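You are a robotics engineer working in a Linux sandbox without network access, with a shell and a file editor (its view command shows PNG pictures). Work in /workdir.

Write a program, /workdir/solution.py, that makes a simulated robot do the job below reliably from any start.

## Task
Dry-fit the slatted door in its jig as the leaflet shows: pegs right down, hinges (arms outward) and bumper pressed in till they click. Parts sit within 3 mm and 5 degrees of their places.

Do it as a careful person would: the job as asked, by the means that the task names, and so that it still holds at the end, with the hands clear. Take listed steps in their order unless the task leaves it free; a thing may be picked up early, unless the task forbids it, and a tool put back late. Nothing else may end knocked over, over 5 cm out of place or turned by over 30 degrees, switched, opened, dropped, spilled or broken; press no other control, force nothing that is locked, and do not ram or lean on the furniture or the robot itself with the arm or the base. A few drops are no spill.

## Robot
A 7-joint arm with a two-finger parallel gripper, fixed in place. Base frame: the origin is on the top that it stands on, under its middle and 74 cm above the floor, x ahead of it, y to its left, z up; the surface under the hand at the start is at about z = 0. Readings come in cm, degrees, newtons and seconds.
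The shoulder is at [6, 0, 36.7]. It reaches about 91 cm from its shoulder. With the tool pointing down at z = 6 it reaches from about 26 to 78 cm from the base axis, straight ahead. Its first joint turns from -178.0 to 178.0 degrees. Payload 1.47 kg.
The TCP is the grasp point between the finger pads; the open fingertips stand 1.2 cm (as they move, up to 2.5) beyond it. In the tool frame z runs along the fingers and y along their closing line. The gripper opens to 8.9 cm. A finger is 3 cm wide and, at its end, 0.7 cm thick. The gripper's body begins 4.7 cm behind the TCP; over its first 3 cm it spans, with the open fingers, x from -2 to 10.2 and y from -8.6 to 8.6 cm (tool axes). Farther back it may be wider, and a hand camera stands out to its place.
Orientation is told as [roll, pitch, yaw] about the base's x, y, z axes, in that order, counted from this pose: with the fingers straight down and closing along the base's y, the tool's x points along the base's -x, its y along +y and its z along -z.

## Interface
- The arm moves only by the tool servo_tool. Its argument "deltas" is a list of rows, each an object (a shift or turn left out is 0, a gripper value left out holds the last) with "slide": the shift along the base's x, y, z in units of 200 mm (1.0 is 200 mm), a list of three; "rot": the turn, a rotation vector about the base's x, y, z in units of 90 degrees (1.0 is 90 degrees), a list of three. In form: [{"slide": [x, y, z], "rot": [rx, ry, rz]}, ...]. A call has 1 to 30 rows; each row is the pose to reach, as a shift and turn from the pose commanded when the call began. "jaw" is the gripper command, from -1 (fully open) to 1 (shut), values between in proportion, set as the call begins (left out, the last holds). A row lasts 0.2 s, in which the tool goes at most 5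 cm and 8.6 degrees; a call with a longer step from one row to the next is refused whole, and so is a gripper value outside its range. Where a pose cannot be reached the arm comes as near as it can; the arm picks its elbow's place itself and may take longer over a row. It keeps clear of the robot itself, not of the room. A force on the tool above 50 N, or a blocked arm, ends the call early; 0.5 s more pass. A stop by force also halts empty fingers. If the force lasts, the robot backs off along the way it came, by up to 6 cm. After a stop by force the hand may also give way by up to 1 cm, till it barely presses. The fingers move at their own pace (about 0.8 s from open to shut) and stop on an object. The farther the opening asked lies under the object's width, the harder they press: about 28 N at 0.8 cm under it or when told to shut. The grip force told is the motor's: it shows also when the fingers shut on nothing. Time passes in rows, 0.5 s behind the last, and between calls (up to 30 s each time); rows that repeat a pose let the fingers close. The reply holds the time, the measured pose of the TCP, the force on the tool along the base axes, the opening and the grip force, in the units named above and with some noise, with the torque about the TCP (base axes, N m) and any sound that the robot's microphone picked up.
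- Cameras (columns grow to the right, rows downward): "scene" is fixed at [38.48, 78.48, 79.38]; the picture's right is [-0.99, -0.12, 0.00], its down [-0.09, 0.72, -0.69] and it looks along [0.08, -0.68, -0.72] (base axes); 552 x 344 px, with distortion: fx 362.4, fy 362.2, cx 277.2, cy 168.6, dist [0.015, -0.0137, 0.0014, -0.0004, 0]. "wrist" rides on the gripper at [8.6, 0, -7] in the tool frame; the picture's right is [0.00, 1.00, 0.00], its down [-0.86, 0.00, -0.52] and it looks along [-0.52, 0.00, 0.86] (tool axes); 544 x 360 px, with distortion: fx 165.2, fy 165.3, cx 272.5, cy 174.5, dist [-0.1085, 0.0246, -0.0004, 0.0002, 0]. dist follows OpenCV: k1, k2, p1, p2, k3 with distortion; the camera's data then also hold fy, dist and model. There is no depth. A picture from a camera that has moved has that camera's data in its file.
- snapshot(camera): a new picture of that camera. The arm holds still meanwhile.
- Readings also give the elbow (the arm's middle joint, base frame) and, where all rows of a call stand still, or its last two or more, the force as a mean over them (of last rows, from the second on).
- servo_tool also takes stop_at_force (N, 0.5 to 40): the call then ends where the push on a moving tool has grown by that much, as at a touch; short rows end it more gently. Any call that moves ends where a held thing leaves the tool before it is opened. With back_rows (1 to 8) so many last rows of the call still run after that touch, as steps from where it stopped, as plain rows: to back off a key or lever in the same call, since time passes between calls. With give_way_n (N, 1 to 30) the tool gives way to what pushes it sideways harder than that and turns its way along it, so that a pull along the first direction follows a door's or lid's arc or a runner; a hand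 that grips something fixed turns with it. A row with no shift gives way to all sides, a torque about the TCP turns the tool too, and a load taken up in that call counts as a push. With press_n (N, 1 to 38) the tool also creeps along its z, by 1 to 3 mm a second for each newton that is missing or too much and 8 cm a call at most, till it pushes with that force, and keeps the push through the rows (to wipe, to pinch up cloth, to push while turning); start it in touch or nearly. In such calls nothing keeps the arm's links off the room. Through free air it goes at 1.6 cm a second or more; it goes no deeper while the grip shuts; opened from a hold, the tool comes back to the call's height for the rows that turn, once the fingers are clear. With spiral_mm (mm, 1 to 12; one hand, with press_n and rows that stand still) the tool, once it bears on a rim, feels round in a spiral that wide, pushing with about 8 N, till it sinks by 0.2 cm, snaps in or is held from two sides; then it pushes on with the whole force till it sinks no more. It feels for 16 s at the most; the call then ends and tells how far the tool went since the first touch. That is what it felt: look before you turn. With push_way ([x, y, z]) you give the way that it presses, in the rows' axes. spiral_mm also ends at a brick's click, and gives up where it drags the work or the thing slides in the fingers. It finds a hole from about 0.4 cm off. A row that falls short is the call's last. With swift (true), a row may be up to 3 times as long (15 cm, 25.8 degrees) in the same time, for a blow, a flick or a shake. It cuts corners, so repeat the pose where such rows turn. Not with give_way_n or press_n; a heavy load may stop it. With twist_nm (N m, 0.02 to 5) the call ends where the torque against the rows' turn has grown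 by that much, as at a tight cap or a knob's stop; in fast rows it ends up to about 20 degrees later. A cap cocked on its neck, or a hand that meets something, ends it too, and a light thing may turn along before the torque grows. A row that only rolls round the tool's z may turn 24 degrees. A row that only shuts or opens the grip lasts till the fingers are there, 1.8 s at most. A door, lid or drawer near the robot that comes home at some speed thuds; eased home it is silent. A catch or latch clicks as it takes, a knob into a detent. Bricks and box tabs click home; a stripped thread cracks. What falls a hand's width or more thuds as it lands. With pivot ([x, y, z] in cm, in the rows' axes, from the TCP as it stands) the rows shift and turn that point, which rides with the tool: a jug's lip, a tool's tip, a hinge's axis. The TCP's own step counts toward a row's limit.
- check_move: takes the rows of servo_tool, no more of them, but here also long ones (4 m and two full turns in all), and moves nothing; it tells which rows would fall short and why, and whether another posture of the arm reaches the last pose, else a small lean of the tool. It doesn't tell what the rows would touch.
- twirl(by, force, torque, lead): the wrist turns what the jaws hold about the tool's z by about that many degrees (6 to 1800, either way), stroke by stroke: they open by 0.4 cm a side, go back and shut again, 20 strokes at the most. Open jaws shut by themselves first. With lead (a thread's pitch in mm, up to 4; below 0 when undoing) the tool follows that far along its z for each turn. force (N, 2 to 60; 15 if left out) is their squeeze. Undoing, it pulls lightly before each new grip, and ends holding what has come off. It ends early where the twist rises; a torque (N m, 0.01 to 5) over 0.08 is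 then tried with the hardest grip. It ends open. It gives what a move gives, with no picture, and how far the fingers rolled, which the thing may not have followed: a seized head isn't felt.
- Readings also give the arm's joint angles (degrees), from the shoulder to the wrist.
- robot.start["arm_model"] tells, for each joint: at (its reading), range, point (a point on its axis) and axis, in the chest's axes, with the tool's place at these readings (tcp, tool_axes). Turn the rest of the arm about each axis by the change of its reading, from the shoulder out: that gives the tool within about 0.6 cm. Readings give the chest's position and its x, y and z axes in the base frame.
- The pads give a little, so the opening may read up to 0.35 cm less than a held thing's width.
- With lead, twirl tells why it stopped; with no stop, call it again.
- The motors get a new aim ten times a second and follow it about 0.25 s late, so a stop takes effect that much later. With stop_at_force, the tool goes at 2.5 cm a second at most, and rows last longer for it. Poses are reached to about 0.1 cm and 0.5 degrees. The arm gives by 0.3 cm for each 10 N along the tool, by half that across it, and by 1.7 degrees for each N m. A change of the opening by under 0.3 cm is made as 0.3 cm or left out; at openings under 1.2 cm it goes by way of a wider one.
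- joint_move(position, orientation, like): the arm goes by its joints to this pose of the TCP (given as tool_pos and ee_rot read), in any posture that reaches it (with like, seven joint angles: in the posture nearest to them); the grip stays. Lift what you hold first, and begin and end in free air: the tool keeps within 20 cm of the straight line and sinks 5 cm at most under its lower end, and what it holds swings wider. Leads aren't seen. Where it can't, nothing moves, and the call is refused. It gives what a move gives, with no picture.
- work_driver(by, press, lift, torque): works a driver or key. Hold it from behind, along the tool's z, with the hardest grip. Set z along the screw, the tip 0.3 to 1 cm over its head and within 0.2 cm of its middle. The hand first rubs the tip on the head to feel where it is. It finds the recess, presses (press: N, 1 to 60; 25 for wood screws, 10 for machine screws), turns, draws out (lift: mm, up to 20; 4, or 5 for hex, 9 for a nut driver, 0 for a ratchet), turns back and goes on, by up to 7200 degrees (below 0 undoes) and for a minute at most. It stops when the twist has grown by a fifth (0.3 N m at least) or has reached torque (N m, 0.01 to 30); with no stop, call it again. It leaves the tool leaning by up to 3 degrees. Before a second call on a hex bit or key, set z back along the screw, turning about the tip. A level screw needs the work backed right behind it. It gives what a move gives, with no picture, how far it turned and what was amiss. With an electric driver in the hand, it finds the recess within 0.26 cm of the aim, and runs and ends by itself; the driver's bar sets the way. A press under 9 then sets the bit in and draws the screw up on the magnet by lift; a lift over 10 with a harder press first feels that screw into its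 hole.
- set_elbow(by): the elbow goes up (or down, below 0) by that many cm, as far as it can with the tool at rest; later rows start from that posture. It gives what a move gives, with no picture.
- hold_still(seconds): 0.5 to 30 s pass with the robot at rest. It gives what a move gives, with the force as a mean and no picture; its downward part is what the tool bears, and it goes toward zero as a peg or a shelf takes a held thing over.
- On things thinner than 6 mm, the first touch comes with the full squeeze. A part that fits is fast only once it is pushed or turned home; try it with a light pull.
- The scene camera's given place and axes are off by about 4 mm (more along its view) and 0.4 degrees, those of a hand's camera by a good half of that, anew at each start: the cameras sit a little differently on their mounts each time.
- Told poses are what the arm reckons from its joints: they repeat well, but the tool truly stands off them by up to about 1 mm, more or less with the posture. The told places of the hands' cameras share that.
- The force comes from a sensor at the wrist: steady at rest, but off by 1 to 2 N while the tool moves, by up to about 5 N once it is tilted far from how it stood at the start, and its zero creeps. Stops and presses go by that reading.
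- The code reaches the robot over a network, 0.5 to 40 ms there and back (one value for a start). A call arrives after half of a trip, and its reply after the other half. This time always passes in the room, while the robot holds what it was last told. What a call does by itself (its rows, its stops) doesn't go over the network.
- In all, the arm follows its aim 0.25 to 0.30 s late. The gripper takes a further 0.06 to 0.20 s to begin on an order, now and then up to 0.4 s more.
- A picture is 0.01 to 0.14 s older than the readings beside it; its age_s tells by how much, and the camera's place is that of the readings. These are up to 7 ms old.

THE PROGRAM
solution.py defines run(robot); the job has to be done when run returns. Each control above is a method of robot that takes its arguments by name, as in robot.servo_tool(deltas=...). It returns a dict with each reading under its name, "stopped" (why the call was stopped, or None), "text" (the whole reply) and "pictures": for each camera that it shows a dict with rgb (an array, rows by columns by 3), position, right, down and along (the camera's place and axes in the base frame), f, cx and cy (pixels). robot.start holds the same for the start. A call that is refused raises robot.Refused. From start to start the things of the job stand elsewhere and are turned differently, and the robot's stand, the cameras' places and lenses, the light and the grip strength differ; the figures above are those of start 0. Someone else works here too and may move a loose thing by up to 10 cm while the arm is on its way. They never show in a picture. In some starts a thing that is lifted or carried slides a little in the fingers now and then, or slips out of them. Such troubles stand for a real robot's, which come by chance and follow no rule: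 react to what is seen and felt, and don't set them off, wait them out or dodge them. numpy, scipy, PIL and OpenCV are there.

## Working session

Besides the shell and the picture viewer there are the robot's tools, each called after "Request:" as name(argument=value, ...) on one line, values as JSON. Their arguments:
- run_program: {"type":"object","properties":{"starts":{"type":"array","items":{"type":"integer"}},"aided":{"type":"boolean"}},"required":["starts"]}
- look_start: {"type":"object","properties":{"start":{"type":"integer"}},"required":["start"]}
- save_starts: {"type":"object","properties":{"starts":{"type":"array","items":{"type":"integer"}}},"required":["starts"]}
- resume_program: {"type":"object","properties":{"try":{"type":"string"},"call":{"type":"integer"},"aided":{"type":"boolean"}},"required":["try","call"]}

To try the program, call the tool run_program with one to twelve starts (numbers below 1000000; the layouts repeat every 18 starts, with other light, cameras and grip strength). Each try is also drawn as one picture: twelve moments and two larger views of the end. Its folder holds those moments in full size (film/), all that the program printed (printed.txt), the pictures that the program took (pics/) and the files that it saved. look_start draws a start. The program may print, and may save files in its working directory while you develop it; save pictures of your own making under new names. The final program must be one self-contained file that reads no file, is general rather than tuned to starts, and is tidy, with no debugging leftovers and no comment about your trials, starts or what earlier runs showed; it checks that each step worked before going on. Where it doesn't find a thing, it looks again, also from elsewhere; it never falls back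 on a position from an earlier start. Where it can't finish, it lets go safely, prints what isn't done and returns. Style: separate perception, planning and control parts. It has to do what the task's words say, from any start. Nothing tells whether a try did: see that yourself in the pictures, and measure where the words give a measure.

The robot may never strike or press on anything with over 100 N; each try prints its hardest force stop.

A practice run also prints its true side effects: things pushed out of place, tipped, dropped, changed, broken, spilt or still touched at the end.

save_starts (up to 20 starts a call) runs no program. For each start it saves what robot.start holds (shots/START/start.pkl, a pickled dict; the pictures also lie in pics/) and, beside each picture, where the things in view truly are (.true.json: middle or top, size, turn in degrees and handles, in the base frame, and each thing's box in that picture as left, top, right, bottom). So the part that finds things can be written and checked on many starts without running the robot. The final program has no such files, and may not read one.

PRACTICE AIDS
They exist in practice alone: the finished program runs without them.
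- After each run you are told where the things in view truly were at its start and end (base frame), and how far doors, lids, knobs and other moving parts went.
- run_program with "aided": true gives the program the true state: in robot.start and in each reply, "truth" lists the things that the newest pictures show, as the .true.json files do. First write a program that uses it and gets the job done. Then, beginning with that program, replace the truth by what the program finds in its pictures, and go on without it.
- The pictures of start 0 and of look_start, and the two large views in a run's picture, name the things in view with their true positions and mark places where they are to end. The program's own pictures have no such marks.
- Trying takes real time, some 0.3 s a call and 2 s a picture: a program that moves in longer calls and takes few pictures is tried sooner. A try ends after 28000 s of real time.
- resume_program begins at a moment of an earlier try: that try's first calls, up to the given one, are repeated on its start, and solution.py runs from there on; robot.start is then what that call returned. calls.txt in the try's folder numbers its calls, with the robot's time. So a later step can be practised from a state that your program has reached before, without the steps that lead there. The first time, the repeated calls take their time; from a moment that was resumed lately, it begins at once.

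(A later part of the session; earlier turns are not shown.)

```bash
cd /workdir && ls runs/009_start0 | head -80 && cat runs/009_start0/log.txt | head -150; wc -l src/*.py x_dev.py
```

```text
calls.txt
film
film.png
log.txt
pics
printed.txt
s0040.pkl
s0040_last.jpg
s0045.pkl
s0045_held.jpg
s0062.pkl
s0062_check.jpg
s0068.pkl
s0068_hinge_stile.jpg
s0081.pkl
s0081_hinge_stile.jpg
s0092.pkl
s0092_hinge_stile.jpg
s0128.pkl
s0128_hinge_stile.jpg
s0142.pkl
s0142_hinge_stile.jpg
s0168.pkl
s0168_hinge_stile.jpg
s0181.pkl
s0181_hinge_stile.jpg
s0210.pkl
s0210_hinge_stile.jpg
s0220.pkl
s0220_hinge_stile.jpg
s0254.pkl
s0254_hinge_stile.jpg
s0268.pkl
s0268_hinge_stile.jpg
s0296.pkl
s0296_hinge_stile.jpg
s0308.pkl
s0308_hinge_stile.jpg
s0312.pkl
s0312_hinge_stile.jpg
s0345.pkl
s0345_hinge_stile.jpg
s0357.pkl
s0357_hinge_stile.jpg
solution.py
trace.txt
16 elbow [  31.   12.   30.  137.  -11.   33. -125.] [  61.   11.    0.  137.   -0.   32. -133.] 0.07 0.19
32 elbow [-17.  55. -17.  62.  15.  65. -19.] [-27.  54.   0.  63.   0.  64. -12.] 0.03 0.14
35 stock hinge stile 0.61(-27.9,-0.5,2.1 T1) 0.34(-19.9,-0.5,2.1 T1) 0.22(-27.9,3.7,2.1 T1) 0.19(-27.9,7.8,2.0 T1) 0.17(-35.9,-2.0,1.9 T3) 0.13(-35.9,4.7,2.0 T1)
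35 stock bumper stile 0.47(-19.9,-0.5,2.1 T1) 0.21(-43.4,-1.6,1.8 T3) 0.19(-35.5,-1.9,1.8 T5) 0.18(-43.4,5.3,2.1 T2) 0.17(-35.9,2.0,1.9 T3) 0.16(-19.2,-4.6,2.1 T2)
35 stock rail 0.70(-43.2,1.4,2.0 T0) 0.69(-35.7,1.5,2.1 T0) 0.29(-43.2,-1.5,2.0 T0) 0.27(-43.2,4.4,2.0 T1) 0.19(-39.1,0.8,2.3 T4) 0.16(-19.4,3.2,1.8 T1) 0.15(-35.7,-3.3,2.1 T0)
35 stock slat 0.63(30.0,7.2,1.7 T1) 0.61(35.0,7.2,1.7 T0) 0.57(40.0,7.2,1.7 T1) 0.57(25.0,7.3,1.7 T0) 0.56(20.0,7.2,1.7 T1) 0.32(30.0,1.9,1.7 T1) 0.26(25.0,1.9,1.7 T1) 0.26(20.0,1.3,1.7 T1) 0.20(40.2,8.9,1.4 T2) 0.15(34.0,-13.5,1.8 T2)
35 jig [48.75 7.69 -0.03 | 0.0 -0.1 134.9] mount [0.10 0.32 0.05 | -0.1 0.3 -0.1] ['[29.99 -0.00 -0.10 | -0.1 0.2 -0.0]', '[-37.42 -0.58 -0.03 | -0.1 -0.1 -0.1]']
35    hinge stile 0.61(-27.9,-0.5,2.1 T0)
35    bumper stile 
35    rail 0.70(-43.1,1.5,2.1 T0) 0.69(-35.7,1.5,2.1 T0)
35    slat 0.63(30.0,7.2,1.8 T0) 0.61(35.0,7.2,1.8 T0) 0.57(40.0,7.2,1.8 T0) 0.57(25.0,7.2,1.8 T0) 0.56(20.1,7.2,1.8 T0)
35    peg 0.52(20.0,-4.5,2.9 T0) 0.48(24.0,-4.5,2.9 T0) 0.48(28.0,-4.5,2.9 T0) 0.53(32.0,-4.5,2.9 T0)
35    hinge 0.49(22.7,-11.5,4.5 T0) 0.43(31.6,-11.5,4.5 T0)
35    bumper 0.68(39.0,-11.5,2.4 T0)
35 MOVE hinge stile 0.63 [-27.89 -0.54 4.33 | 180.0 -0.0 90.0]
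38 elbow [  5.  52. -21.  82.  22.  50. 112.] [-11.  50.   0.  82.   0.  47. 125.] 0.04 0.21
40 last look hinge stile 0.72 moved 0.05 0.1
42 gripped 5.00 of 5.00 [0.16 0.09 0.51] off 0.02 0.20
45 in hand 0.78 [-0.01 0.05 0.02 | 0.1 0.1 0.2] drift 0.02 0.01
52   settled [0.04 -0.01 -0.06 | 0.0 0.1 0.1]
53   lowered True [0.01 -0.03 0.07 | 0.0 0.1 -0.0] [-0.5  0.2  0.6] [0.03, 0.01, -0.12]
61 elbow [ -10.   40.   17.  102.  -17.   40. -149.] [   5.   39.    0.  102.   -0.   39. -160.] 0.07 0.21
62 SETBACK the hinge stile is not as it was seen
67 elbow [ 11.  37. -14.  96.  11.  49. 126.] [ -1.  36.   0.  96.  -0.  49. 134.] 0.07 0.06
68 inspect hinge stile 0.53(-9.4,-0.0,2.9 T1) 0.20(-19.9,-0.2,1.1 T2) 0.20(-9.4,4.1,2.9 T1) 0.17(-19.6,-5.3,1.1 T4) 0.16(-19.8,-5.2,0.9 T1) 0.15(-10.6,0.1,3.3 T1)
76 stock hinge stile 0.36(-19.8,-0.5,2.0 T1) 0.21(-19.8,-4.8,2.1 T2) 0.21(-19.8,3.6,2.0 T2) 0.20(-19.9,-8.9,2.1 T2) 0.09(-18.8,-12.0,1.2 T4)
80 elbow [ -33.   25.   19.  117.  -12.   40. -111.] [ -15.   24.    0.  117.   -0.   39. -120.] 0.08 0.28
81 inspect hinge stile 0.33(-19.9,-0.5,2.1 T0) 0.23(-19.9,-0.6,2.0 T1) 0.18(-19.9,-4.7,2.1 T0) 0.17(-19.9,3.6,2.1 T1) 0.15(-19.8,6.6,1.2 T4) 0.13(-19.9,5.7,2.2 T2)
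83 elbow [ -31.    4.   26.  146.   -4.   30. -107.] [  -5.    4.    0.  146.   -0.   30. -110.] 0.07 0.27
88 stock hinge stile 0.51(-9.5,-0.0,3.0 T0) 0.20(-9.5,4.2,3.1 T3) 0.18(-9.6,-4.2,3.2 T7) 0.15(-9.6,8.3,3.2 T8) 0.10(-0.1,-13.9,2.7 T1) 0.09(-5.3,-13.5,3.1 T3)
92 inspect hinge stile 0.30(-9.7,-0.0,3.4 T2) 0.26(-10.4,0.0,2.9 T5) 0.21(-9.6,4.1,2.9 T1) 0.15(-9.5,6.4,3.4 T5) 0.12(-9.9,8.0,3.5 T2) 0.12(-9.6,4.4,3.2 T4)
94 elbow [ 21. -25.  33. 172.  26.  32. -46.] [ 46. -22.   0. 173.  -0.  29. -29.] 0.07 0.20
97 elbow [-15.  -4.  91. 151.   9.  29.  53.] [ 75.  -0.   0. 151.  -0.  29.  60.] 0.06 0.34
97 travel trouble True None [-15.  -4.  91. 151.   9.  29.  53.] [ 75.  -0.   0. 151.  -0.  29.  60.]
101 elbow [ 30.   0.  44. 151.  -0.  29.  60.] [ 75.  -0.   0. 151.  -0.  29.  60.] 0.01 0.33
106 elbow [ 32.  26.  20. 125. -17.  32.  50.] [ 53.  24.   0. 126.  -0.  30.  38.] 0.02 0.21
109 elbow [ 22.  26.  29. 128. -24.  31. -36.] [ 52.  22.   0. 129.  -0.  29. -53.] 0.07 0.20
112 elbow [ 12.  20.  34. 137. -25.  28. -99.] [  48.   16.    0.  138.   -0.   25. -117.] 0.10 0.17
113 stock hinge stile 0.08(13.9,1.7,3.4 T2) 0.07(14.1,-3.8,3.5 T1) 0.05(14.0,-9.4,3.6 T2) 0.04(26.0,-11.8,3.4 T1)
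113 SETBACK no hinge stile is to be seen
116 elbow [  9.  45. -25.  82.  21.  57. 144.] [ -9.  42.   0.  83.  -0.  55. 156.] 0.06 0.12
123 stock hinge stile 0.38(-19.9,-0.5,2.1 T1) 0.23(-19.9,3.6,2.1 T2) 0.23(-19.9,-4.7,2.1 T1) 0.21(-19.9,-8.9,2.2 T2) 0.17(-20.0,7.9,2.1 T1)
127 elbow [ -37.   35.   23.  103.  -18.   46. -140.] [ -17.   32.    0.  103.   -0.   44. -152.] 0.11 0.33
128 inspect hinge stile 0.38(-19.8,-0.6,2.1 T0) 0.31(-19.8,-0.6,2.1 T0) 0.23(-19.8,-4.8,1.8 T3) 0.13(-19.4,3.5,2.4 T8)
130 elbow [ -36.    9.   33.  141.   -9.   31. -131.] [  -3.    8.    0.  141.   -0.   31. -138.] 0.06 0.41
135 elbow [ -17.   21.   27.  121.  -14.   41. -146.] [   9.   19.    0.  121.   -0.   40. -156.] 0.08 0.26
136 stock hinge stile 0.47(-9.5,0.0,2.9 T0) 0.18(-13.1,-0.5,3.0 T4) 0.15(-9.3,-4.6,3.2 T2) 0.14(-10.0,4.6,3.8 T2) 0.13(-10.1,7.8,3.7 T1) 0.10(-0.5,-13.7,2.7 T2)
141 elbow [ 20.  39. -26.  95.  21.  51. 121.] [ -1.  36.   0.  96.  -0.  49. 134.] 0.07 0.11
142 inspect hinge stile 0.56(-9.4,-0.0,2.9 T1) 0.21(-9.4,4.1,2.9 T1) 0.21(-9.4,-4.2,2.8 T2) 0.19(-9.9,-0.1,2.9 T5) 0.18(-10.7,0.0,3.1 T8) 0.13(-9.9,-2.0,3.4 T3)
155 elbow [ 20.  14.  30. 146. -17.  24. -70.] [ 52.  11.   0. 146.  -0.  22. -83.] 0.09 0.14
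156 stock hinge stile 0.06(14.0,4.3,2.1 T2) 0.06(13.9,-6.7,3.3 T1) 0.06(14.0,1.3,3.4 T1) 0.06(14.4,-2.7,3.4 T2) 0.05(24.7,-5.5,3.5 T0)
156 SETBACK no hinge stile is to be seen
164 stock hinge stile 0.33(-19.8,-0.5,2.1 T1) 0.22(-19.9,-8.9,2.1 T1) 0.22(-19.9,-4.7,2.1 T1) 0.19(-19.8,3.6,2.1 T1) 0.10(-19.7,-11.5,0.9 T1) 0.07(-17.2,-1.9,0.9 T6)
168 inspect hinge stile 0.37(-19.9,-0.6,2.1 T0) 0.30(-19.9,-0.6,2.1 T0) 0.22(-19.9,-4.7,1.7 T3) 0.15(-19.8,3.6,2.2 T2) 0.14(-18.4,-0.6,2.0 T2)
174 elbow [ -16.   20.   25.  121.  -13.   41. -146.] [   9.   19.    0.  121.   -0.   40. -156.] 0.10 0.25
175 stock hinge stile 0.48(-9.5,-0.0,2.9 T0) 0.19(-9.6,4.2,3.1 T5) 0.19(-13.1,-0.5,3.0 T2) 0.13(-9.1,-4.6,3.3 T3) 0.12(-10.5,7.8,3.1 T1) 0.10(0.1,-13.8,3.2 T2)
180 elbow [  0.  36.  -2.  96.   2.  48. 132.] [ -1.  36.   0.  96.  -0.  49. 134.] 0.08 0.34
181 inspect hinge stile 0.48(-9.4,-0.0,2.9 T1) 0.19(-9.4,4.1,2.9 T1) 0.16(-10.8,-0.0,3.1 T8) 0.11(-9.2,2.0,3.0 T5) 0.11(-9.6,-4.2,3.3 T2) 0.10(-10.0,1.9,3.0 T4)
186 elbow [  50.   11.   12.  137.   -4.   32. -130.] [  62.   10.    0.  138.   -0.   32. -133.] 0.07 0.26
190 elbow [ 69.  30. -24. 118.  21.  35. 136.] [ 45.  28.   0. 119.  -0.  33. 150.] 0.03 0.11
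197 stock hinge stile 0.06(13.9,-1.5,3.4 T3) 0.06(14.1,-4.7,3.3 T0) 0.06(17.0,-1.4,3.4 T1) 0.05(14.6,2.6,2.1 T1)
197 SETBACK no hinge stile is to be seen
199 elbow [  8.  27. -18. 110.  12.  45.  29.] [ -8.  26.   0. 110.  -0.  44.  37.] 0.05 0.12
206 stock hinge stile 0.38(-19.9,-0.5,2.1 T1) 0.23(-19.9,3.6,2.1 T2) 0.23(-19.9,7.8,2.0 T2) 0.20(-19.9,-4.7,2.1 T2) 0.12(-18.7,-9.1,1.9 T2) 0.11(-18.3,10.4,1.9 T1)
210 inspect hinge stile 0.33(-19.9,-0.5,2.1 T0) 0.23(-19.9,-0.5,2.1 T0) 0.19(-19.9,-4.7,2.1 T0) 0.17(-19.9,3.6,2.1 T1) 0.13(-19.8,5.8,1.3 T2) 0.12(-19.8,6.0,2.2 T1)
216 stock hinge stile 0.53(-9.5,-0.0,3.0 T0) 0.20(-9.5,4.2,3.1 T3) 0.19(-9.6,-4.2,3.2 T7) 0.16(-9.6,8.4,3.1 T7) 0.10(-5.4,-13.5,3.1 T2) 0.08(-1.0,-13.4,2.9 T5)
220 inspect hinge stile 0.23(-9.7,-0.0,3.5 T2) 0.19(-10.8,0.0,3.1 T4) 0.15(-9.6,4.3,3.2 T2) 0.15(-9.9,6.3,3.2 T6) 0.14(-9.7,-4.3,3.7 T2) 0.12(-9.9,8.0,3.5 T2)
222 elbow [ 32. -23.  18. 173.  14.  30. -39.] [ 46. -22.   0. 173.  -0.  29. -29.] 0.07 0.21
225 elbow [ 24.  -0.  50. 151.   0.  29.  60.] [ 75.  -0.   0. 151.  -0.  29.  60.] 0.06 0.15
230 elbow [ 25.  27.  27. 125. -23.  33.  54.] [ 53.  24.   0. 126.  -0.  30.  38.] 0.04 0.17
233 elbow [ 30.  24.  21. 128. -17.  30. -41.] [ 52.  22.   0. 129.  -0.  29. -53.] 0.07 0.27
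236 elbow [  34.   17.   13.  138.   -9.   26. -110.] [  48.   16.    0.  138.   -0.   25. -117.] 0.08 0.28
237 stock hinge stile 0.07(14.9,1.8,3.5 T2) 0.06(14.0,-1.6,3.5 T2) 0.06(14.0,-6.0,3.5 T2) 0.06(14.0,-9.1,3.5 T1)
237 SETBACK no hinge stile is to be seen
240 elbow [ -4.  42.  -7.  83.   5.  55. 153.] [ -9.  42.   0.  83.  -0.  55. 156.] 0.13 0.06
247 elbow [-32.  50.  26.  73. -23.  61. -48.] [-15.  47.   0.  74.  -0.  59. -60.] 0.09 0.12
248 stock hinge stile 0.37(-19.9,-0.5,2.1 T1) 0.23(-19.8,-4.7,2.1 T2) 0.22(-19.9,-8.9,2.2 T2) 0.21(-19.8,3.6,2.1 T2) 0.11(-19.0,6.7,1.0 T3) 0.10(-19.2,-12.3,0.8 T3)
250 elbow [-27.  28.  17. 111. -12.  42. -47.] [-11.  27.   0. 111.  -0.  41. -56.] 0.09 0.12
253 elbow [ -37.   35.   23.  103.  -18.   46. -140.] [ -17.   32.    0.  103.   -0.   44. -152.] 0.07 0.11
254 inspect hinge stile 0.37(-19.8,-0.6,2.1 T0) 0.31(-19.8,-0.6,2.1 T0) 0.21(-19.8,-4.7,2.1 T0) 0.14(-19.5,3.5,2.1 T7)
256 elbow [ -36.    9.   32.  141.   -9.   32. -131.] [  -3.    8.    0.  141.   -0.   31. -138.] 0.07 0.04
261 elbow [ -16.   21.   26.  121.  -13.   42. -146.] [   9.   19.    0.  121.   -0.   40. -156.] 0.12 0.15
262 stock hinge stile 0.49(-9.5,-0.0,2.9 T0) 0.22(-12.7,-0.4,3.0 T1) 0.18(-9.6,4.2,3.1 T4) 0.13(-9.2,-4.6,3.2 T4) 0.12(-10.2,7.6,3.4 T3) 0.11(0.1,-13.8,3.2 T4)
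267 elbow [ 20.  39. -26.  94.  21.  51. 120.] [ -1.  36.   0.  96.  -0.  49. 134.] 0.08 0.28
268 inspect hinge stile 0.56(-9.4,-0.0,2.9 T1) 0.21(-9.4,4.1,2.9 T1) 0.20(-9.4,-4.2,2.8 T2) 0.18(-10.8,-0.0,3.1 T7) 0.13(-9.9,-2.0,3.5 T3) 0.13(-10.4,2.2,2.6 T2)
276 elbow [ 69.  30. -24. 118.  21.  35. 136.] [ 45.  28.   0. 119.  -0.  33. 150.] 0.04 0.12
283 stock hinge stile 0.06(14.2,-1.3,3.5 T4) 0.05(17.0,-0.2,3.4 T1) 0.04(14.3,-7.2,3.4 T2)
283 SETBACK no hinge stile is to be seen
285 elbow [  8.  27. -17. 110.  11.  45.  30.] [ -8.  26.   0. 110.  -0.  44.  37.] 0.04 0.29
292 stock hinge stile 0.37(-19.9,-0.5,2.1 T1) 0.23(-19.9,3.6,2.1 T2) 0.23(-19.9,7.8,2.0 T2) 0.19(-19.9,-4.7,2.1 T2)
296 inspect hinge stile 0.33(-19.9,-0.5,2.0 T0) 0.23(-19.9,-0.5,2.0 T0) 0.20(-19.9,-4.7,2.1 T0) 0.17(-19.9,3.6,2.0 T0) 0.12(-19.8,6.2,1.1 T0) 0.12(-19.8,6.0,2.1 T1)
302 stock hinge stile 0.55(-9.5,-0.0,2.9 T1) 0.24(-13.0,-0.5,3.0 T2) 0.21(-9.6,-4.3,2.9 T2) 0.19(-9.6,4.2,3.1 T5) 0.13(-10.0,7.5,3.7 T3) 0.09(-5.4,-13.7,2.8 T4)
307 elbow [  4.  32. -12. 102.   9.  46. 153.] [ -6.  32.   0. 102.  -0.  46. 159.] 0.10 0.16
308 inspect hinge stile 0.46(-9.5,-0.0,2.9 T1) 0.19(-9.5,4.1,3.1 T2) 0.15(-9.5,-4.2,3.1 T1) 0.13(-9.5,6.2,3.3 T2) 0.13(-9.3,1.9,2.9 T9) 0.12(-10.6,-0.0,3.4 T1)
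312 inspect hinge stile 0.57(-9.5,0.0,3.0 T0) 0.24(-10.9,-0.1,3.4 T2) 0.21(-20.1,1.1,1.1 T1) 0.19(-19.4,-5.2,0.8 T9) 0.18(-19.9,-5.9,0.8 T4) 0.17(-19.4,-0.9,1.1 T5)
314 elbow [ 26. -11.  38. 161.  14.  28.  97.] [ 62.  -9.   0. 161.  -0.  28. 107.] 0.06 0.12
317 elbow [ 33.  -0.  42. 151.  -0.  29.  60.] [ 75.  -0.   0. 151.  -0.  29.  60.] 0.06 0.33
322 elbow [ 33.  26.  20. 125. -16.  32.  50.] [ 53.  24.   0. 126.  -0.  30.  38.] 0.08 0.26
325 elbow [ 22.  25.  28. 128. -23.  31. -36.] [ 52.  22.   0. 129.  -0.  29. -53.] 0.04 0.27
328 elbow [  16.   19.   30.  138.  -22.   27. -101.] [  48.   16.    0.  138.   -0.   25. -117.] 0.08 0.25
329 stock hinge stile 0.08(13.9,1.8,3.5 T4) 0.07(14.1,-6.1,3.5 T2) 0.07(13.9,-1.6,3.4 T2) 0.06(25.0,-11.8,3.4 T1)
329 SETBACK no hinge stile is to be seen
332 elbow [ -0.  42. -12.  83.  10.  55. 150.] [ -9.  42.   0.  83.  -0.  55. 156.] 0.09 0.19
339 elbow [-26.  48.  17.  74. -15.  60. -52.] [-15.  47.   0.  74.  -0.  59. -60.] 0.22 0.15
340 stock hinge stile 0.38(-19.8,-0.5,2.0 T1) 0.22(-19.8,-4.7,2.1 T1) 0.22(-19.8,3.6,2.1 T2) 0.21(-19.9,-8.9,2.2 T2) 0.18(-19.9,7.9,2.1 T2) 0.10(-19.6,-12.0,1.1 T2)
344 elbow [ -20.   32.    4.  104.   -3.   44. -150.] [ -17.   32.    0.  104.   -0.   44. -152.] 0.06 0.15
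345 inspect hinge stile 0.36(-19.8,-0.6,2.0 T0) 0.30(-19.8,-0.6,2.1 T0) 0.21(-19.8,-4.7,1.7 T3) 0.14(-18.4,-0.6,2.0 T2) 0.14(-19.8,6.7,1.7 T2) 0.11(-19.4,3.5,2.2 T8)
351 stock hinge stile 0.48(-9.6,-0.0,2.9 T1) 0.19(-13.1,-0.5,3.0 T2) 0.19(-9.6,4.1,2.9 T2) 0.14(-9.2,-4.6,3.3 T3) 0.11(0.0,-13.8,3.3 T3) 0.10(-10.6,7.9,3.0 T2)
356 elbow [ 15.  38. -20.  95.  16.  50. 124.] [ -1.  36.   0.  96.  -0.  49. 134.] 0.06 0.19
357 inspect hinge stile 0.50(-9.5,-0.0,2.9 T1) 0.17(-9.6,4.1,3.0 T1) 0.15(-9.5,6.3,2.9 T3) 0.15(-9.8,-2.0,3.2 T6) 0.15(-10.7,0.0,3.3 T2) 0.13(-9.5,-6.4,2.8 T2)
365 elbow [ 70.  31. -25. 118.  22.  35. 135.] [ 45.  28.   0. 119.  -0.  33. 150.] 0.07 0.11
372 stock hinge stile 0.06(14.3,-1.3,3.5 T2) 0.04(14.2,-4.7,3.5 T5) 0.04(17.3,-2.1,3.4 T2)
372 SETBACK no hinge stile is to be seen
  100 src/00_base.py
  156 src/10_shape.py
   84 src/12_parts.py
  245 src/20_view.py
  157 src/25_search.py
  220 src/30_bench.py
  100 src/40_kin.py
   21 src/45_room.py
   64 src/48_grasps.py
  163 src/50_plan.py
  110 src/60_arm.py
  157 src/65_scout.py
  260 src/70_job.py
   46 x_dev.py
 1883 total
```

```bash
cd /workdir && cat src/70_job.py src/65_scout.py
```

```text
# ======================================================================================
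# Control: handling the parts
# ======================================================================================

class Hand:
    """Picks parts up, sets them down, and fits them into their seats."""

    def __init__(self, arm, bench, planner, scout):
        self.arm, self.bench, self.planner, self.scout = arm, bench, planner, scout
        self.part = self.grasp = self.held = None
        self.drift = np.eye(4)

    def _reckoned(self, tool):
        """The pose to tell the arm so that the tool truly gets there."""
        return inverse(self.drift) @ tool

    def pick(self, move):
        """Takes the part after a last look at it."""
        arm, part, grasp = self.arm, move.part, move.grasp
        part.pose = move.stance
        self.scout.travel(backed(part.pose @ grasp.entry, 5))
        arm.grip(grasp.opening + 1.5 * part.kind.is_small)
        view = self.scout.view()
        shown = self.bench.refit(part, [view])
        log('last look', part.kind.name, '%.2f' % part.score, 'moved %.2f %.1f' % gap(part.pose, move.stance))  #dev
        snap('last', [view], [part], self.bench)  #dev
        if not shown or part.shape.apart(part.pose, move.stance) > 0.6:
            raise Astray(part)
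        self.drift = view.drift
        entry = self._reckoned(part.pose @ grasp.entry)
        if part.kind.is_small:
            arm.grip(grasp.opening)
        if arm.feel(entry, 7, 0.3):
            arm.line(backed(arm.aim, 4))
            raise Astray(part)
        arm.settle(entry, 0.04, 0.4, 3)
        arm.grip(0)
        log('gripped %.2f of %.2f' % (arm.opening, grasp.width), arm.force, 'off %.2f %.2f' % gap(arm.pose, entry))  #dev
        if not -0.45 < arm.opening - grasp.width < 0.3 + 0.5 * (grasp.opening - grasp.width) * (not part.is_level):
            arm.grip(grasp.opening)
            arm.line(backed(arm.aim, 5))
            raise Astray(part)
        self.part, self.grasp = part, grasp
        self.held = shift(*(inverse(arm.pose) @ entry)[:3, 3] * (1, 0, 1)) @ grasp.held
        part.pose = self.drift @ arm.pose @ self.held
        arm.line(raised(arm.aim, part.kind.entry + 0.7), 0.6)
        self._still_holding()

    def _still_holding(self):
        self.part.pose = self.drift @ self.arm.pose @ self.held
        if self.arm.opening < self.grasp.width - 0.6:
            raise Setback(f"the {self.part.kind.name} slipped out")

    def measure(self):
        """Looks how the part sits in the fingers, and where the hand truly is."""
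        part, view = self.part, self.scout.view()
        self.drift = view.drift
        tool = self.drift @ self.arm.pose
        axes = block_diag(tool[:3, :3], tool[:3, :3])
        belief = axes @ np.diag(1 / np.array([0.08, 0.05, 0.05, *np.radians([0.4, 1.0, 0.4])]) ** 2) @ axes.T
        part.pose = tool @ self.held
        fit(part, [view], belief, (6, 3, 2), self.bench.bodies)
        part.score = support(part, [view], self.bench.bodies)
        log('in hand %.2f' % part.score, ps(inverse(tool) @ part.pose @ inverse(self.held)), 'drift %.2f %.2f' % gap(tool, self.arm.pose))  #dev
        snap('held', [view], [part], self.bench)  #dev
        self.held = inverse(tool) @ part.pose

    def carry(self, target, height):
        """Brings the part to that height over the target."""
        self.part.pose = self.arm.aim @ self.held
        self.scout.travel(raised(target @ inverse(self.held), height), self.part)
        self._still_holding()

    def let_go(self):
        arm, part = self.arm, self.part
        part.pose = self.drift @ arm.pose @ self.held
        arm.grip(self.grasp.opening)
        self.part = None
        arm.line(backed(arm.aim, 2), 0.5)
        arm.line(backed(arm.aim, 3))

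    def lower(self, target, height):
        """Lowers the part from a height onto the target. Returns how far above it the part has touched."""
        arm, goal = self.arm, self._reckoned(target @ inverse(self.held))
        arm.line(raised(goal, height), 0.5)
        arm.settle(raised(goal, height))
        log('  settled', ps(inverse(arm.pose) @ raised(goal, height)))  #dev
        touched = arm.feel(raised(arm.aim, -height - 0.45), 4.5, 0.08)
        self._still_holding()
        log('  lowered', touched, ps(inverse(arm.pose) @ goal), arm.force, arm.reply['torque'])  #dev
        return arm.pose[2, 3] - goal[2, 3]

    def set_down(self, target):
        """Sets the part down on an open place."""
        self.carry(target, 1.5)
        self.measure()
        self.lower(target, 0.8)
        self.let_go()

    def insert(self, seat, target):
        """Brings the part into its seat and lets go of it."""
        arm, entry = self.arm, seat.kind.entry
        twin = inverse(seat.pose(self.bench.jig)) @ target
        self.carry(target, entry + 0.8)
        for _ in range(3):
            self.measure()
            above = self.lower(seat.pose(self.bench.jig) @ twin, entry + 0.25)
            if above > entry - 0.3 and seat.kind.is_small:
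                above -= arm.press(10, spiral_mm=3)
                log('  spiral %.2f' % above, arm.reply['text'][:300])  #dev
            if above < (entry - 0.35 if seat.kind.is_small else 0.2):
                break
            arm.line(raised(arm.aim, entry + 0.6 - above), 0.5)
        self.let_go()

    def push_home(self, part, seat):
        """Presses on the part's top with the shut fingertips, harder step by step, till it is home."""
        arm = self.arm
        top = apply(seat.pose(self.bench.jig), (-0.2 * (part.kind is HINGES), 0, part.shape.high[2]))
        tool = arm.aim.copy()
        tool[:3, 3] = top - finger_reach(0) * tool[:3, 2]
        tool = self._reckoned(tool)
        clicks = arm.clicks
        arm.grip(0)
        arm.line(raised(tool, part.middle[2] - apply(seat.pose(self.bench.jig), part.shape.middle)[2] + 0.8))
        arm.wait()
        free = arm.force[2]
        arm.feel(raised(tool, -0.5), 4, 0.1)
        log('  top at %.2f' % (arm.pose[2, 3] - tool[2, 3]), arm.force)  #dev
        for _ in range(14):
            arm.line(raised(arm.aim, -0.15), 0.1)
            log('    push %.2f %.1f' % (arm.pose[2, 3] - tool[2, 3], arm.force[2] - free), arm.clicks - clicks)  #dev
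            if arm.force[2] - free > (15 if part.kind is PEGS else 42) or arm.clicks > clicks:
                break
        arm.line(raised(arm.aim, 4))

    def draw_nearer(self, part):
        """Draws a part that lies out of reach toward the robot, under the shut fingertips."""
        arm, plan = self.arm, self.planner.drag(part)
        if not plan:
            raise Setback(f"the {part.kind.name} cannot be reached")
        tool, way = plan
        self.scout.travel(backed(tool, 5))
        arm.grip(0)
        arm.line(raised(tool, 1))
        if arm.feel(raised(tool, -0.7), 4, 0.1):
            start = arm.pose
            arm.line(shift(*way) @ arm.aim, 0.8, press_n=6, push_way=[0, 0, -1])
            log('dragged', ps(arm.pose), ps(start), arm.force, arm.stopped)  #dev
            arm.aim = arm.pose
            part.pose = shift(*(arm.pose - start)[:2, 3]) @ part.pose
        arm.line(raised(arm.aim, 4))


class Astray(Setback):
    """A part is not as it was last seen."""

    def __init__(self, part):
        super().__init__(f"the {part.kind.name} is not as it was seen")
        self.part = part


# ======================================================================================
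# The job
# ======================================================================================

class Job:
    def __init__(self, robot):
        self.arm, self.bench = Arm(robot), Bench()
        self.planner = Planner(self.arm.kinematics, self.bench)
        self.scout = Scout(self.arm, self.bench, self.planner)
        self.hand = Hand(self.arm, self.bench, self.planner, self.scout)

    def is_home(self, part, seat):
        """Whether the part, as last seen, sits in the seat; if so it is booked there."""
        pose = seat.pose(self.bench.jig)
        log('  home?', part.kind.name, '%.2f' % part.score, ps(inverse(pose) @ part.pose), '%.2f' % part.shape.apart(part.pose, pose))  #dev
        if part.shape.apart(part.pose, pose) > 0.28:
            return False
        twin = min(part.shape.twins, key=lambda twin: gap(part.pose @ twin, pose)[1])
        part.pose, part.seat, seat.part = part.pose @ twin, seat, part
        return True

    def check(self, part, seat):
        """Looks at the part that was just let go of."""
        views = [self.scout.view()] if not part.kind.is_small else []
        views += self.scout.look(part.middle, 14, views)
        part.is_level = False
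        shown = self.bench.refit(part, views)
        snap('check', views, [part], self.bench)  #dev
        if not shown:
            raise Astray(part)
        self.bench.level(part, views)
        self.is_home(part, seat)

    def advance(self, seat):
        """Does the next thing that filling the seat takes."""
        bench, planner, hand, kind = self.bench, self.planner, self.hand, seat.kind
        if not bench.loose(kind):
            self.scout.search(kind)
        goal = seat.pose(bench.jig)[:3, 3]
        parts = sorted(bench.loose(kind), key=lambda part: np.linalg.norm(part.place - goal))
        if np.linalg.norm(parts[0].place - goal) < 1 and self.is_home(parts[0], seat):
            return
        for part in parts:
            move = planner.into_seat(part, seat)
            if move:
                log('MOVE', kind.name, '%.2f' % move.cost, ps(inverse(bench.jig.pose) @ move.stance @ move.grasp.entry))  #dev
                hand.pick(move)
                hand.insert(seat, move.target)
                if kind.is_small:
                    hand.push_home(part, seat)
                    part.pose = move.target
                return self.check(part, seat)
        part = parts[0]
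        if not kind.is_small:
            hand.draw_nearer(part)
            self.scout.find_again(part, 12)
            return
        part = self.scout.find_again(part, 3)
        if not part or planner.into_seat(part, seat):
            return
        move = planner.stand_up(part) or planner.lay_out(part)
        if not move:
            raise Setback(f"there is no way to take the {kind.name}")
        log('TURN', kind.name, '%.2f' % move.cost, ps(inverse(bench.jig.pose) @ move.stance @ move.grasp.entry), ps(inverse(bench.jig.pose) @ move.target @ inverse(move.grasp.held)))  #dev
        hand.pick(move)
        hand.set_down(move.target)
        self.scout.find_again(part, 4)

    def recover(self, setback):
        """Lets go of what is held, and looks for the part that went astray."""
        part = getattr(setback, "part", None) or self.hand.part
        if self.hand.part:
            self.hand.let_go()
        if part in self.bench.parts:
            self.scout.find_again(part, 12)

    def fill(self, seat):
        for _ in range(8):
            try:
                self.advance(seat)
            except Setback as setback:
                log('SETBACK', setback)  #dev
                self.recover(setback)
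            if seat.part:
                return True
        return False

    def run(self):
        self.scout.survey()
        for seat in self.bench.seats[:LIMIT]:
            if not self.fill(seat):
                print(f"Not done: a {seat.kind.name} and what follows it.")
                break
        self.arm.line(raised(self.arm.aim, 10))


def run(robot):
    Job(robot).run()
# ======================================================================================
# Control: going about and looking
# ======================================================================================

# Places in the jig's frame to look at, and from how high, for each side of the bench.
STATIONS = {FRAME_SIDE: [(-24, 3, 22), (-28, -3, 22), (-40, 3, 22), (-42, -3, 22)],
            SLAT_SIDE: [(28, 6, 20), (32, 4, 20), (22, -10, 16), (22, -14, 16), (36, -14, 16), (36, -10, 16)],
            JIG_TOP: [(0, 8, 20), (0, -10, 20), (0, -2, 22)]}


class Scout:
    """Takes the hand about, and keeps the bench up to date with what its camera shows."""

    def __init__(self, arm, bench, planner):
        self.arm, self.bench, self.planner = arm, bench, planner

    def travel(self, goal, part=None):
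        """Takes the tool to the goal, clear of everything; part is in the hand."""
        arm, joints = self.arm, self.planner.kinematics.posture(goal)
        if joints is None:
            raise Setback("a pose is out of reach")
        for _ in range(3):
            path = self.planner.path(arm.joints, arm.aim, goal, joints, arm.opening, part)
            held = part and inverse(arm.aim) @ part.pose
            arrived = arm.follow(path, 2.5 if part else 3.5)
            if part:
                if arm.opening < 0.3 or "leaves" in str(arm.stopped):
                    raise Setback(f"the {part.kind.name} slipped out")
                part.pose = arm.pose @ held
            if arrived and abs(arm.joints[2]) > 25:
                arm.raise_elbow()
                log('elbow', arm.joints.round(), joints.round(), '%.2f %.2f' % gap(arm.pose, goal))  #dev
            if arrived and (part or np.abs(arm.joints - joints).max() < 60):
                return
            log('travel trouble', arrived, arm.stopped, arm.joints.round(), joints.round())  #dev
            self._untangle()
        raise Setback("the arm did not get there")

    def _untangle(self):
        """Brings the arm into its usual posture, high over the jig."""
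        arm = self.arm
        arm.line(raised(arm.aim, max(0, 24 - arm.aim[2, 3])))
        place = self.bench.at(0, -6, 32)
        inward = heading(-self.planner.kinematics.outward(place))
        goal = tool_pose(place, inward)
        arm.repose(goal, self.planner.kinematics.posture(goal))

    def view(self):
        view = self.arm.view()
        register(view, self.bench.landmarks, self.bench.bodies)
        return view

    def look(self, point, height, earlier=(), take=None):
        """A new view of a point, unlike the earlier ones, in a list; empty if there is no way to it."""
        tool = self.planner.lookout(point, height, self.arm.aim, earlier)
        if tool is None:
            return []
        if self.arm.opening < 8:
            self.arm.grip(FULLY_OPEN)
        self.travel(tool)
        return [(take or self.view)()]

    def tour(self, side, take=None):
        views = []
        for x, y, height in STATIONS[side]:
            views += self.look(self.bench.at(x, y, 2), height, views[-1:], take)
        return views

    def find_jig(self):
        """Finds the jig in the scene camera's picture; if the arm is in the way, it moves aside."""
        arm = self.arm
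        arm.line(raised(arm.aim, max(0, 36 - arm.aim[2, 3])))
        for swing in (0, 35, -70):
            arm.line(turn(Z, swing) @ arm.aim)
            view = arm.view("scene")
            jig = find_fixture(JIG, [view], np.eye(4), (-20, 85, -75, 75), np.arange(0, 360, 4), 0.8)
            if jig and support(jig, [view]) > 0.35 and colour_match(jig, [view]) > 0.4:
                self.bench.jig = jig
                return
        raise Setback("the jig is not to be seen")

    def survey(self):
        """Finds the jig, the boards and the parts, and how the hand's camera sits and tints."""
        bench, mount, views, sightings = self.bench, self.arm.mounts["wrist"], [], []
        self.find_jig()
        self._untangle()
        for _ in range(3):
            views += self.look(bench.at(0, 0, 2), 22, views, self.arm.view)
        for view in views:
            jig = find_fixture(JIG, [view], bench.jig.pose, (-6, 6, -6, 6), np.arange(-4, 5))
            if jig and support(jig, [view]) > 0.45:
                sightings.append((view, bench.jig, measure_edges(view, jig, [], 2)))
        if len(sightings) < 2:
            raise Setback("the jig is not where it seemed")
        calibrate(mount, [bench.jig], sightings, (60, 30, 10, 5, 3, 1, 1))
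        pad = apply(bench.jig.pose, patch(-6, 6, -10, 10, 2.6))
        mount.grey = np.median(np.concatenate([tint(colours_at(view, pad[view.sees(pad)])) for view in views]), axis=0)
        bench.boards, toured = [], {}
        for side, shape, x in ((SLAT_SIDE, SLAT_BOARD, 30), (FRAME_SIDE, FRAME_BOARD, -32)):
            toured[side] = self.tour(side, self.arm.view)
            board = find_fixture(shape, toured[side], bench.jig.pose, (x - 8, x + 8, -8, 8), np.arange(-12, 13, 2))
            bench.boards += [board] if board else []
            views += toured[side]
        for reach in (4, 2):
            sightings = [(view, body, measure_edges(view, body, bench.bodies, reach))
                         for view in views for body in bench.landmarks]
            calibrate(mount, bench.landmarks, sightings, (2, 1, 0.7))
        for view in views:
            register(view, bench.landmarks, bench.bodies)
        for kind in KINDS:
            self._take_stock(kind, toured[kind.home], kind.home)
        report(self)  #dev

    def _take_stock(self, kind, views, limits):
        """Adds the missing parts of a kind that the views show plainly; returns the doubtful sightings."""
        bench = self.bench
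        bench.adopt(bench.in_sockets(kind, views), views)
        if not bench.missing(kind):
            return []
        found = bench.candidates(kind, views, limits, 5 + bench.missing(kind))
        log('stock', kind.name, brief(bench, found))  #dev
        sure = bench.adopt([part for part in found if not kind.is_small or part.middle[2] > 0], views, 1.25 if kind.is_small else 1)
        return [part for part in found if part not in sure and part.score > 0.4 * kind.trust]

    def inspect(self, kind, point, reach):
        """Looks closely around a point for a part of the kind; adds and returns it, or None."""
        bench, views = self.bench, []
        for _ in range(3 if kind.is_small else 2):
            views += self.look(point, 13 if kind.is_small else 20, views)
        if not views:
            return None
        found = [part for part in bench.in_sockets(kind, views) if np.linalg.norm(part.middle - point) < reach]
        found += bench.candidates(kind, views, bench.around(point, reach), 16 if kind.is_small else 6, close=True)
        found.sort(key=lambda part: -part.score)
        log('inspect', kind.name, brief(bench, found[:6]))  #dev
        new = bench.adopt(found[:1], views)
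        snap(kind.name, views, found[:1], bench)  #dev
        return new[0] if new else None

    def find_again(self, part, reach):
        """Forgets where the part was and looks for it around there. Returns it afresh, or None."""
        self.bench.parts.remove(part)
        return self.inspect(part.kind, part.middle, reach)

    def search(self, kind):
        """Goes over the whole bench, the kind's own side first, till it has found one more of the kind."""
        for side in sorted(STATIONS, key=lambda side: (side != kind.home, side != JIG_TOP)):
            missing = self.bench.missing(kind)
            doubtful = self._take_stock(kind, self.tour(side), side)
            if self.bench.missing(kind) < missing:
                return
            for part in doubtful[:4]:
                if self.inspect(kind, part.middle, 3 + 0.3 * kind.shape.radius):
                    return
        raise Setback(f"no {kind.name} is to be seen")
```

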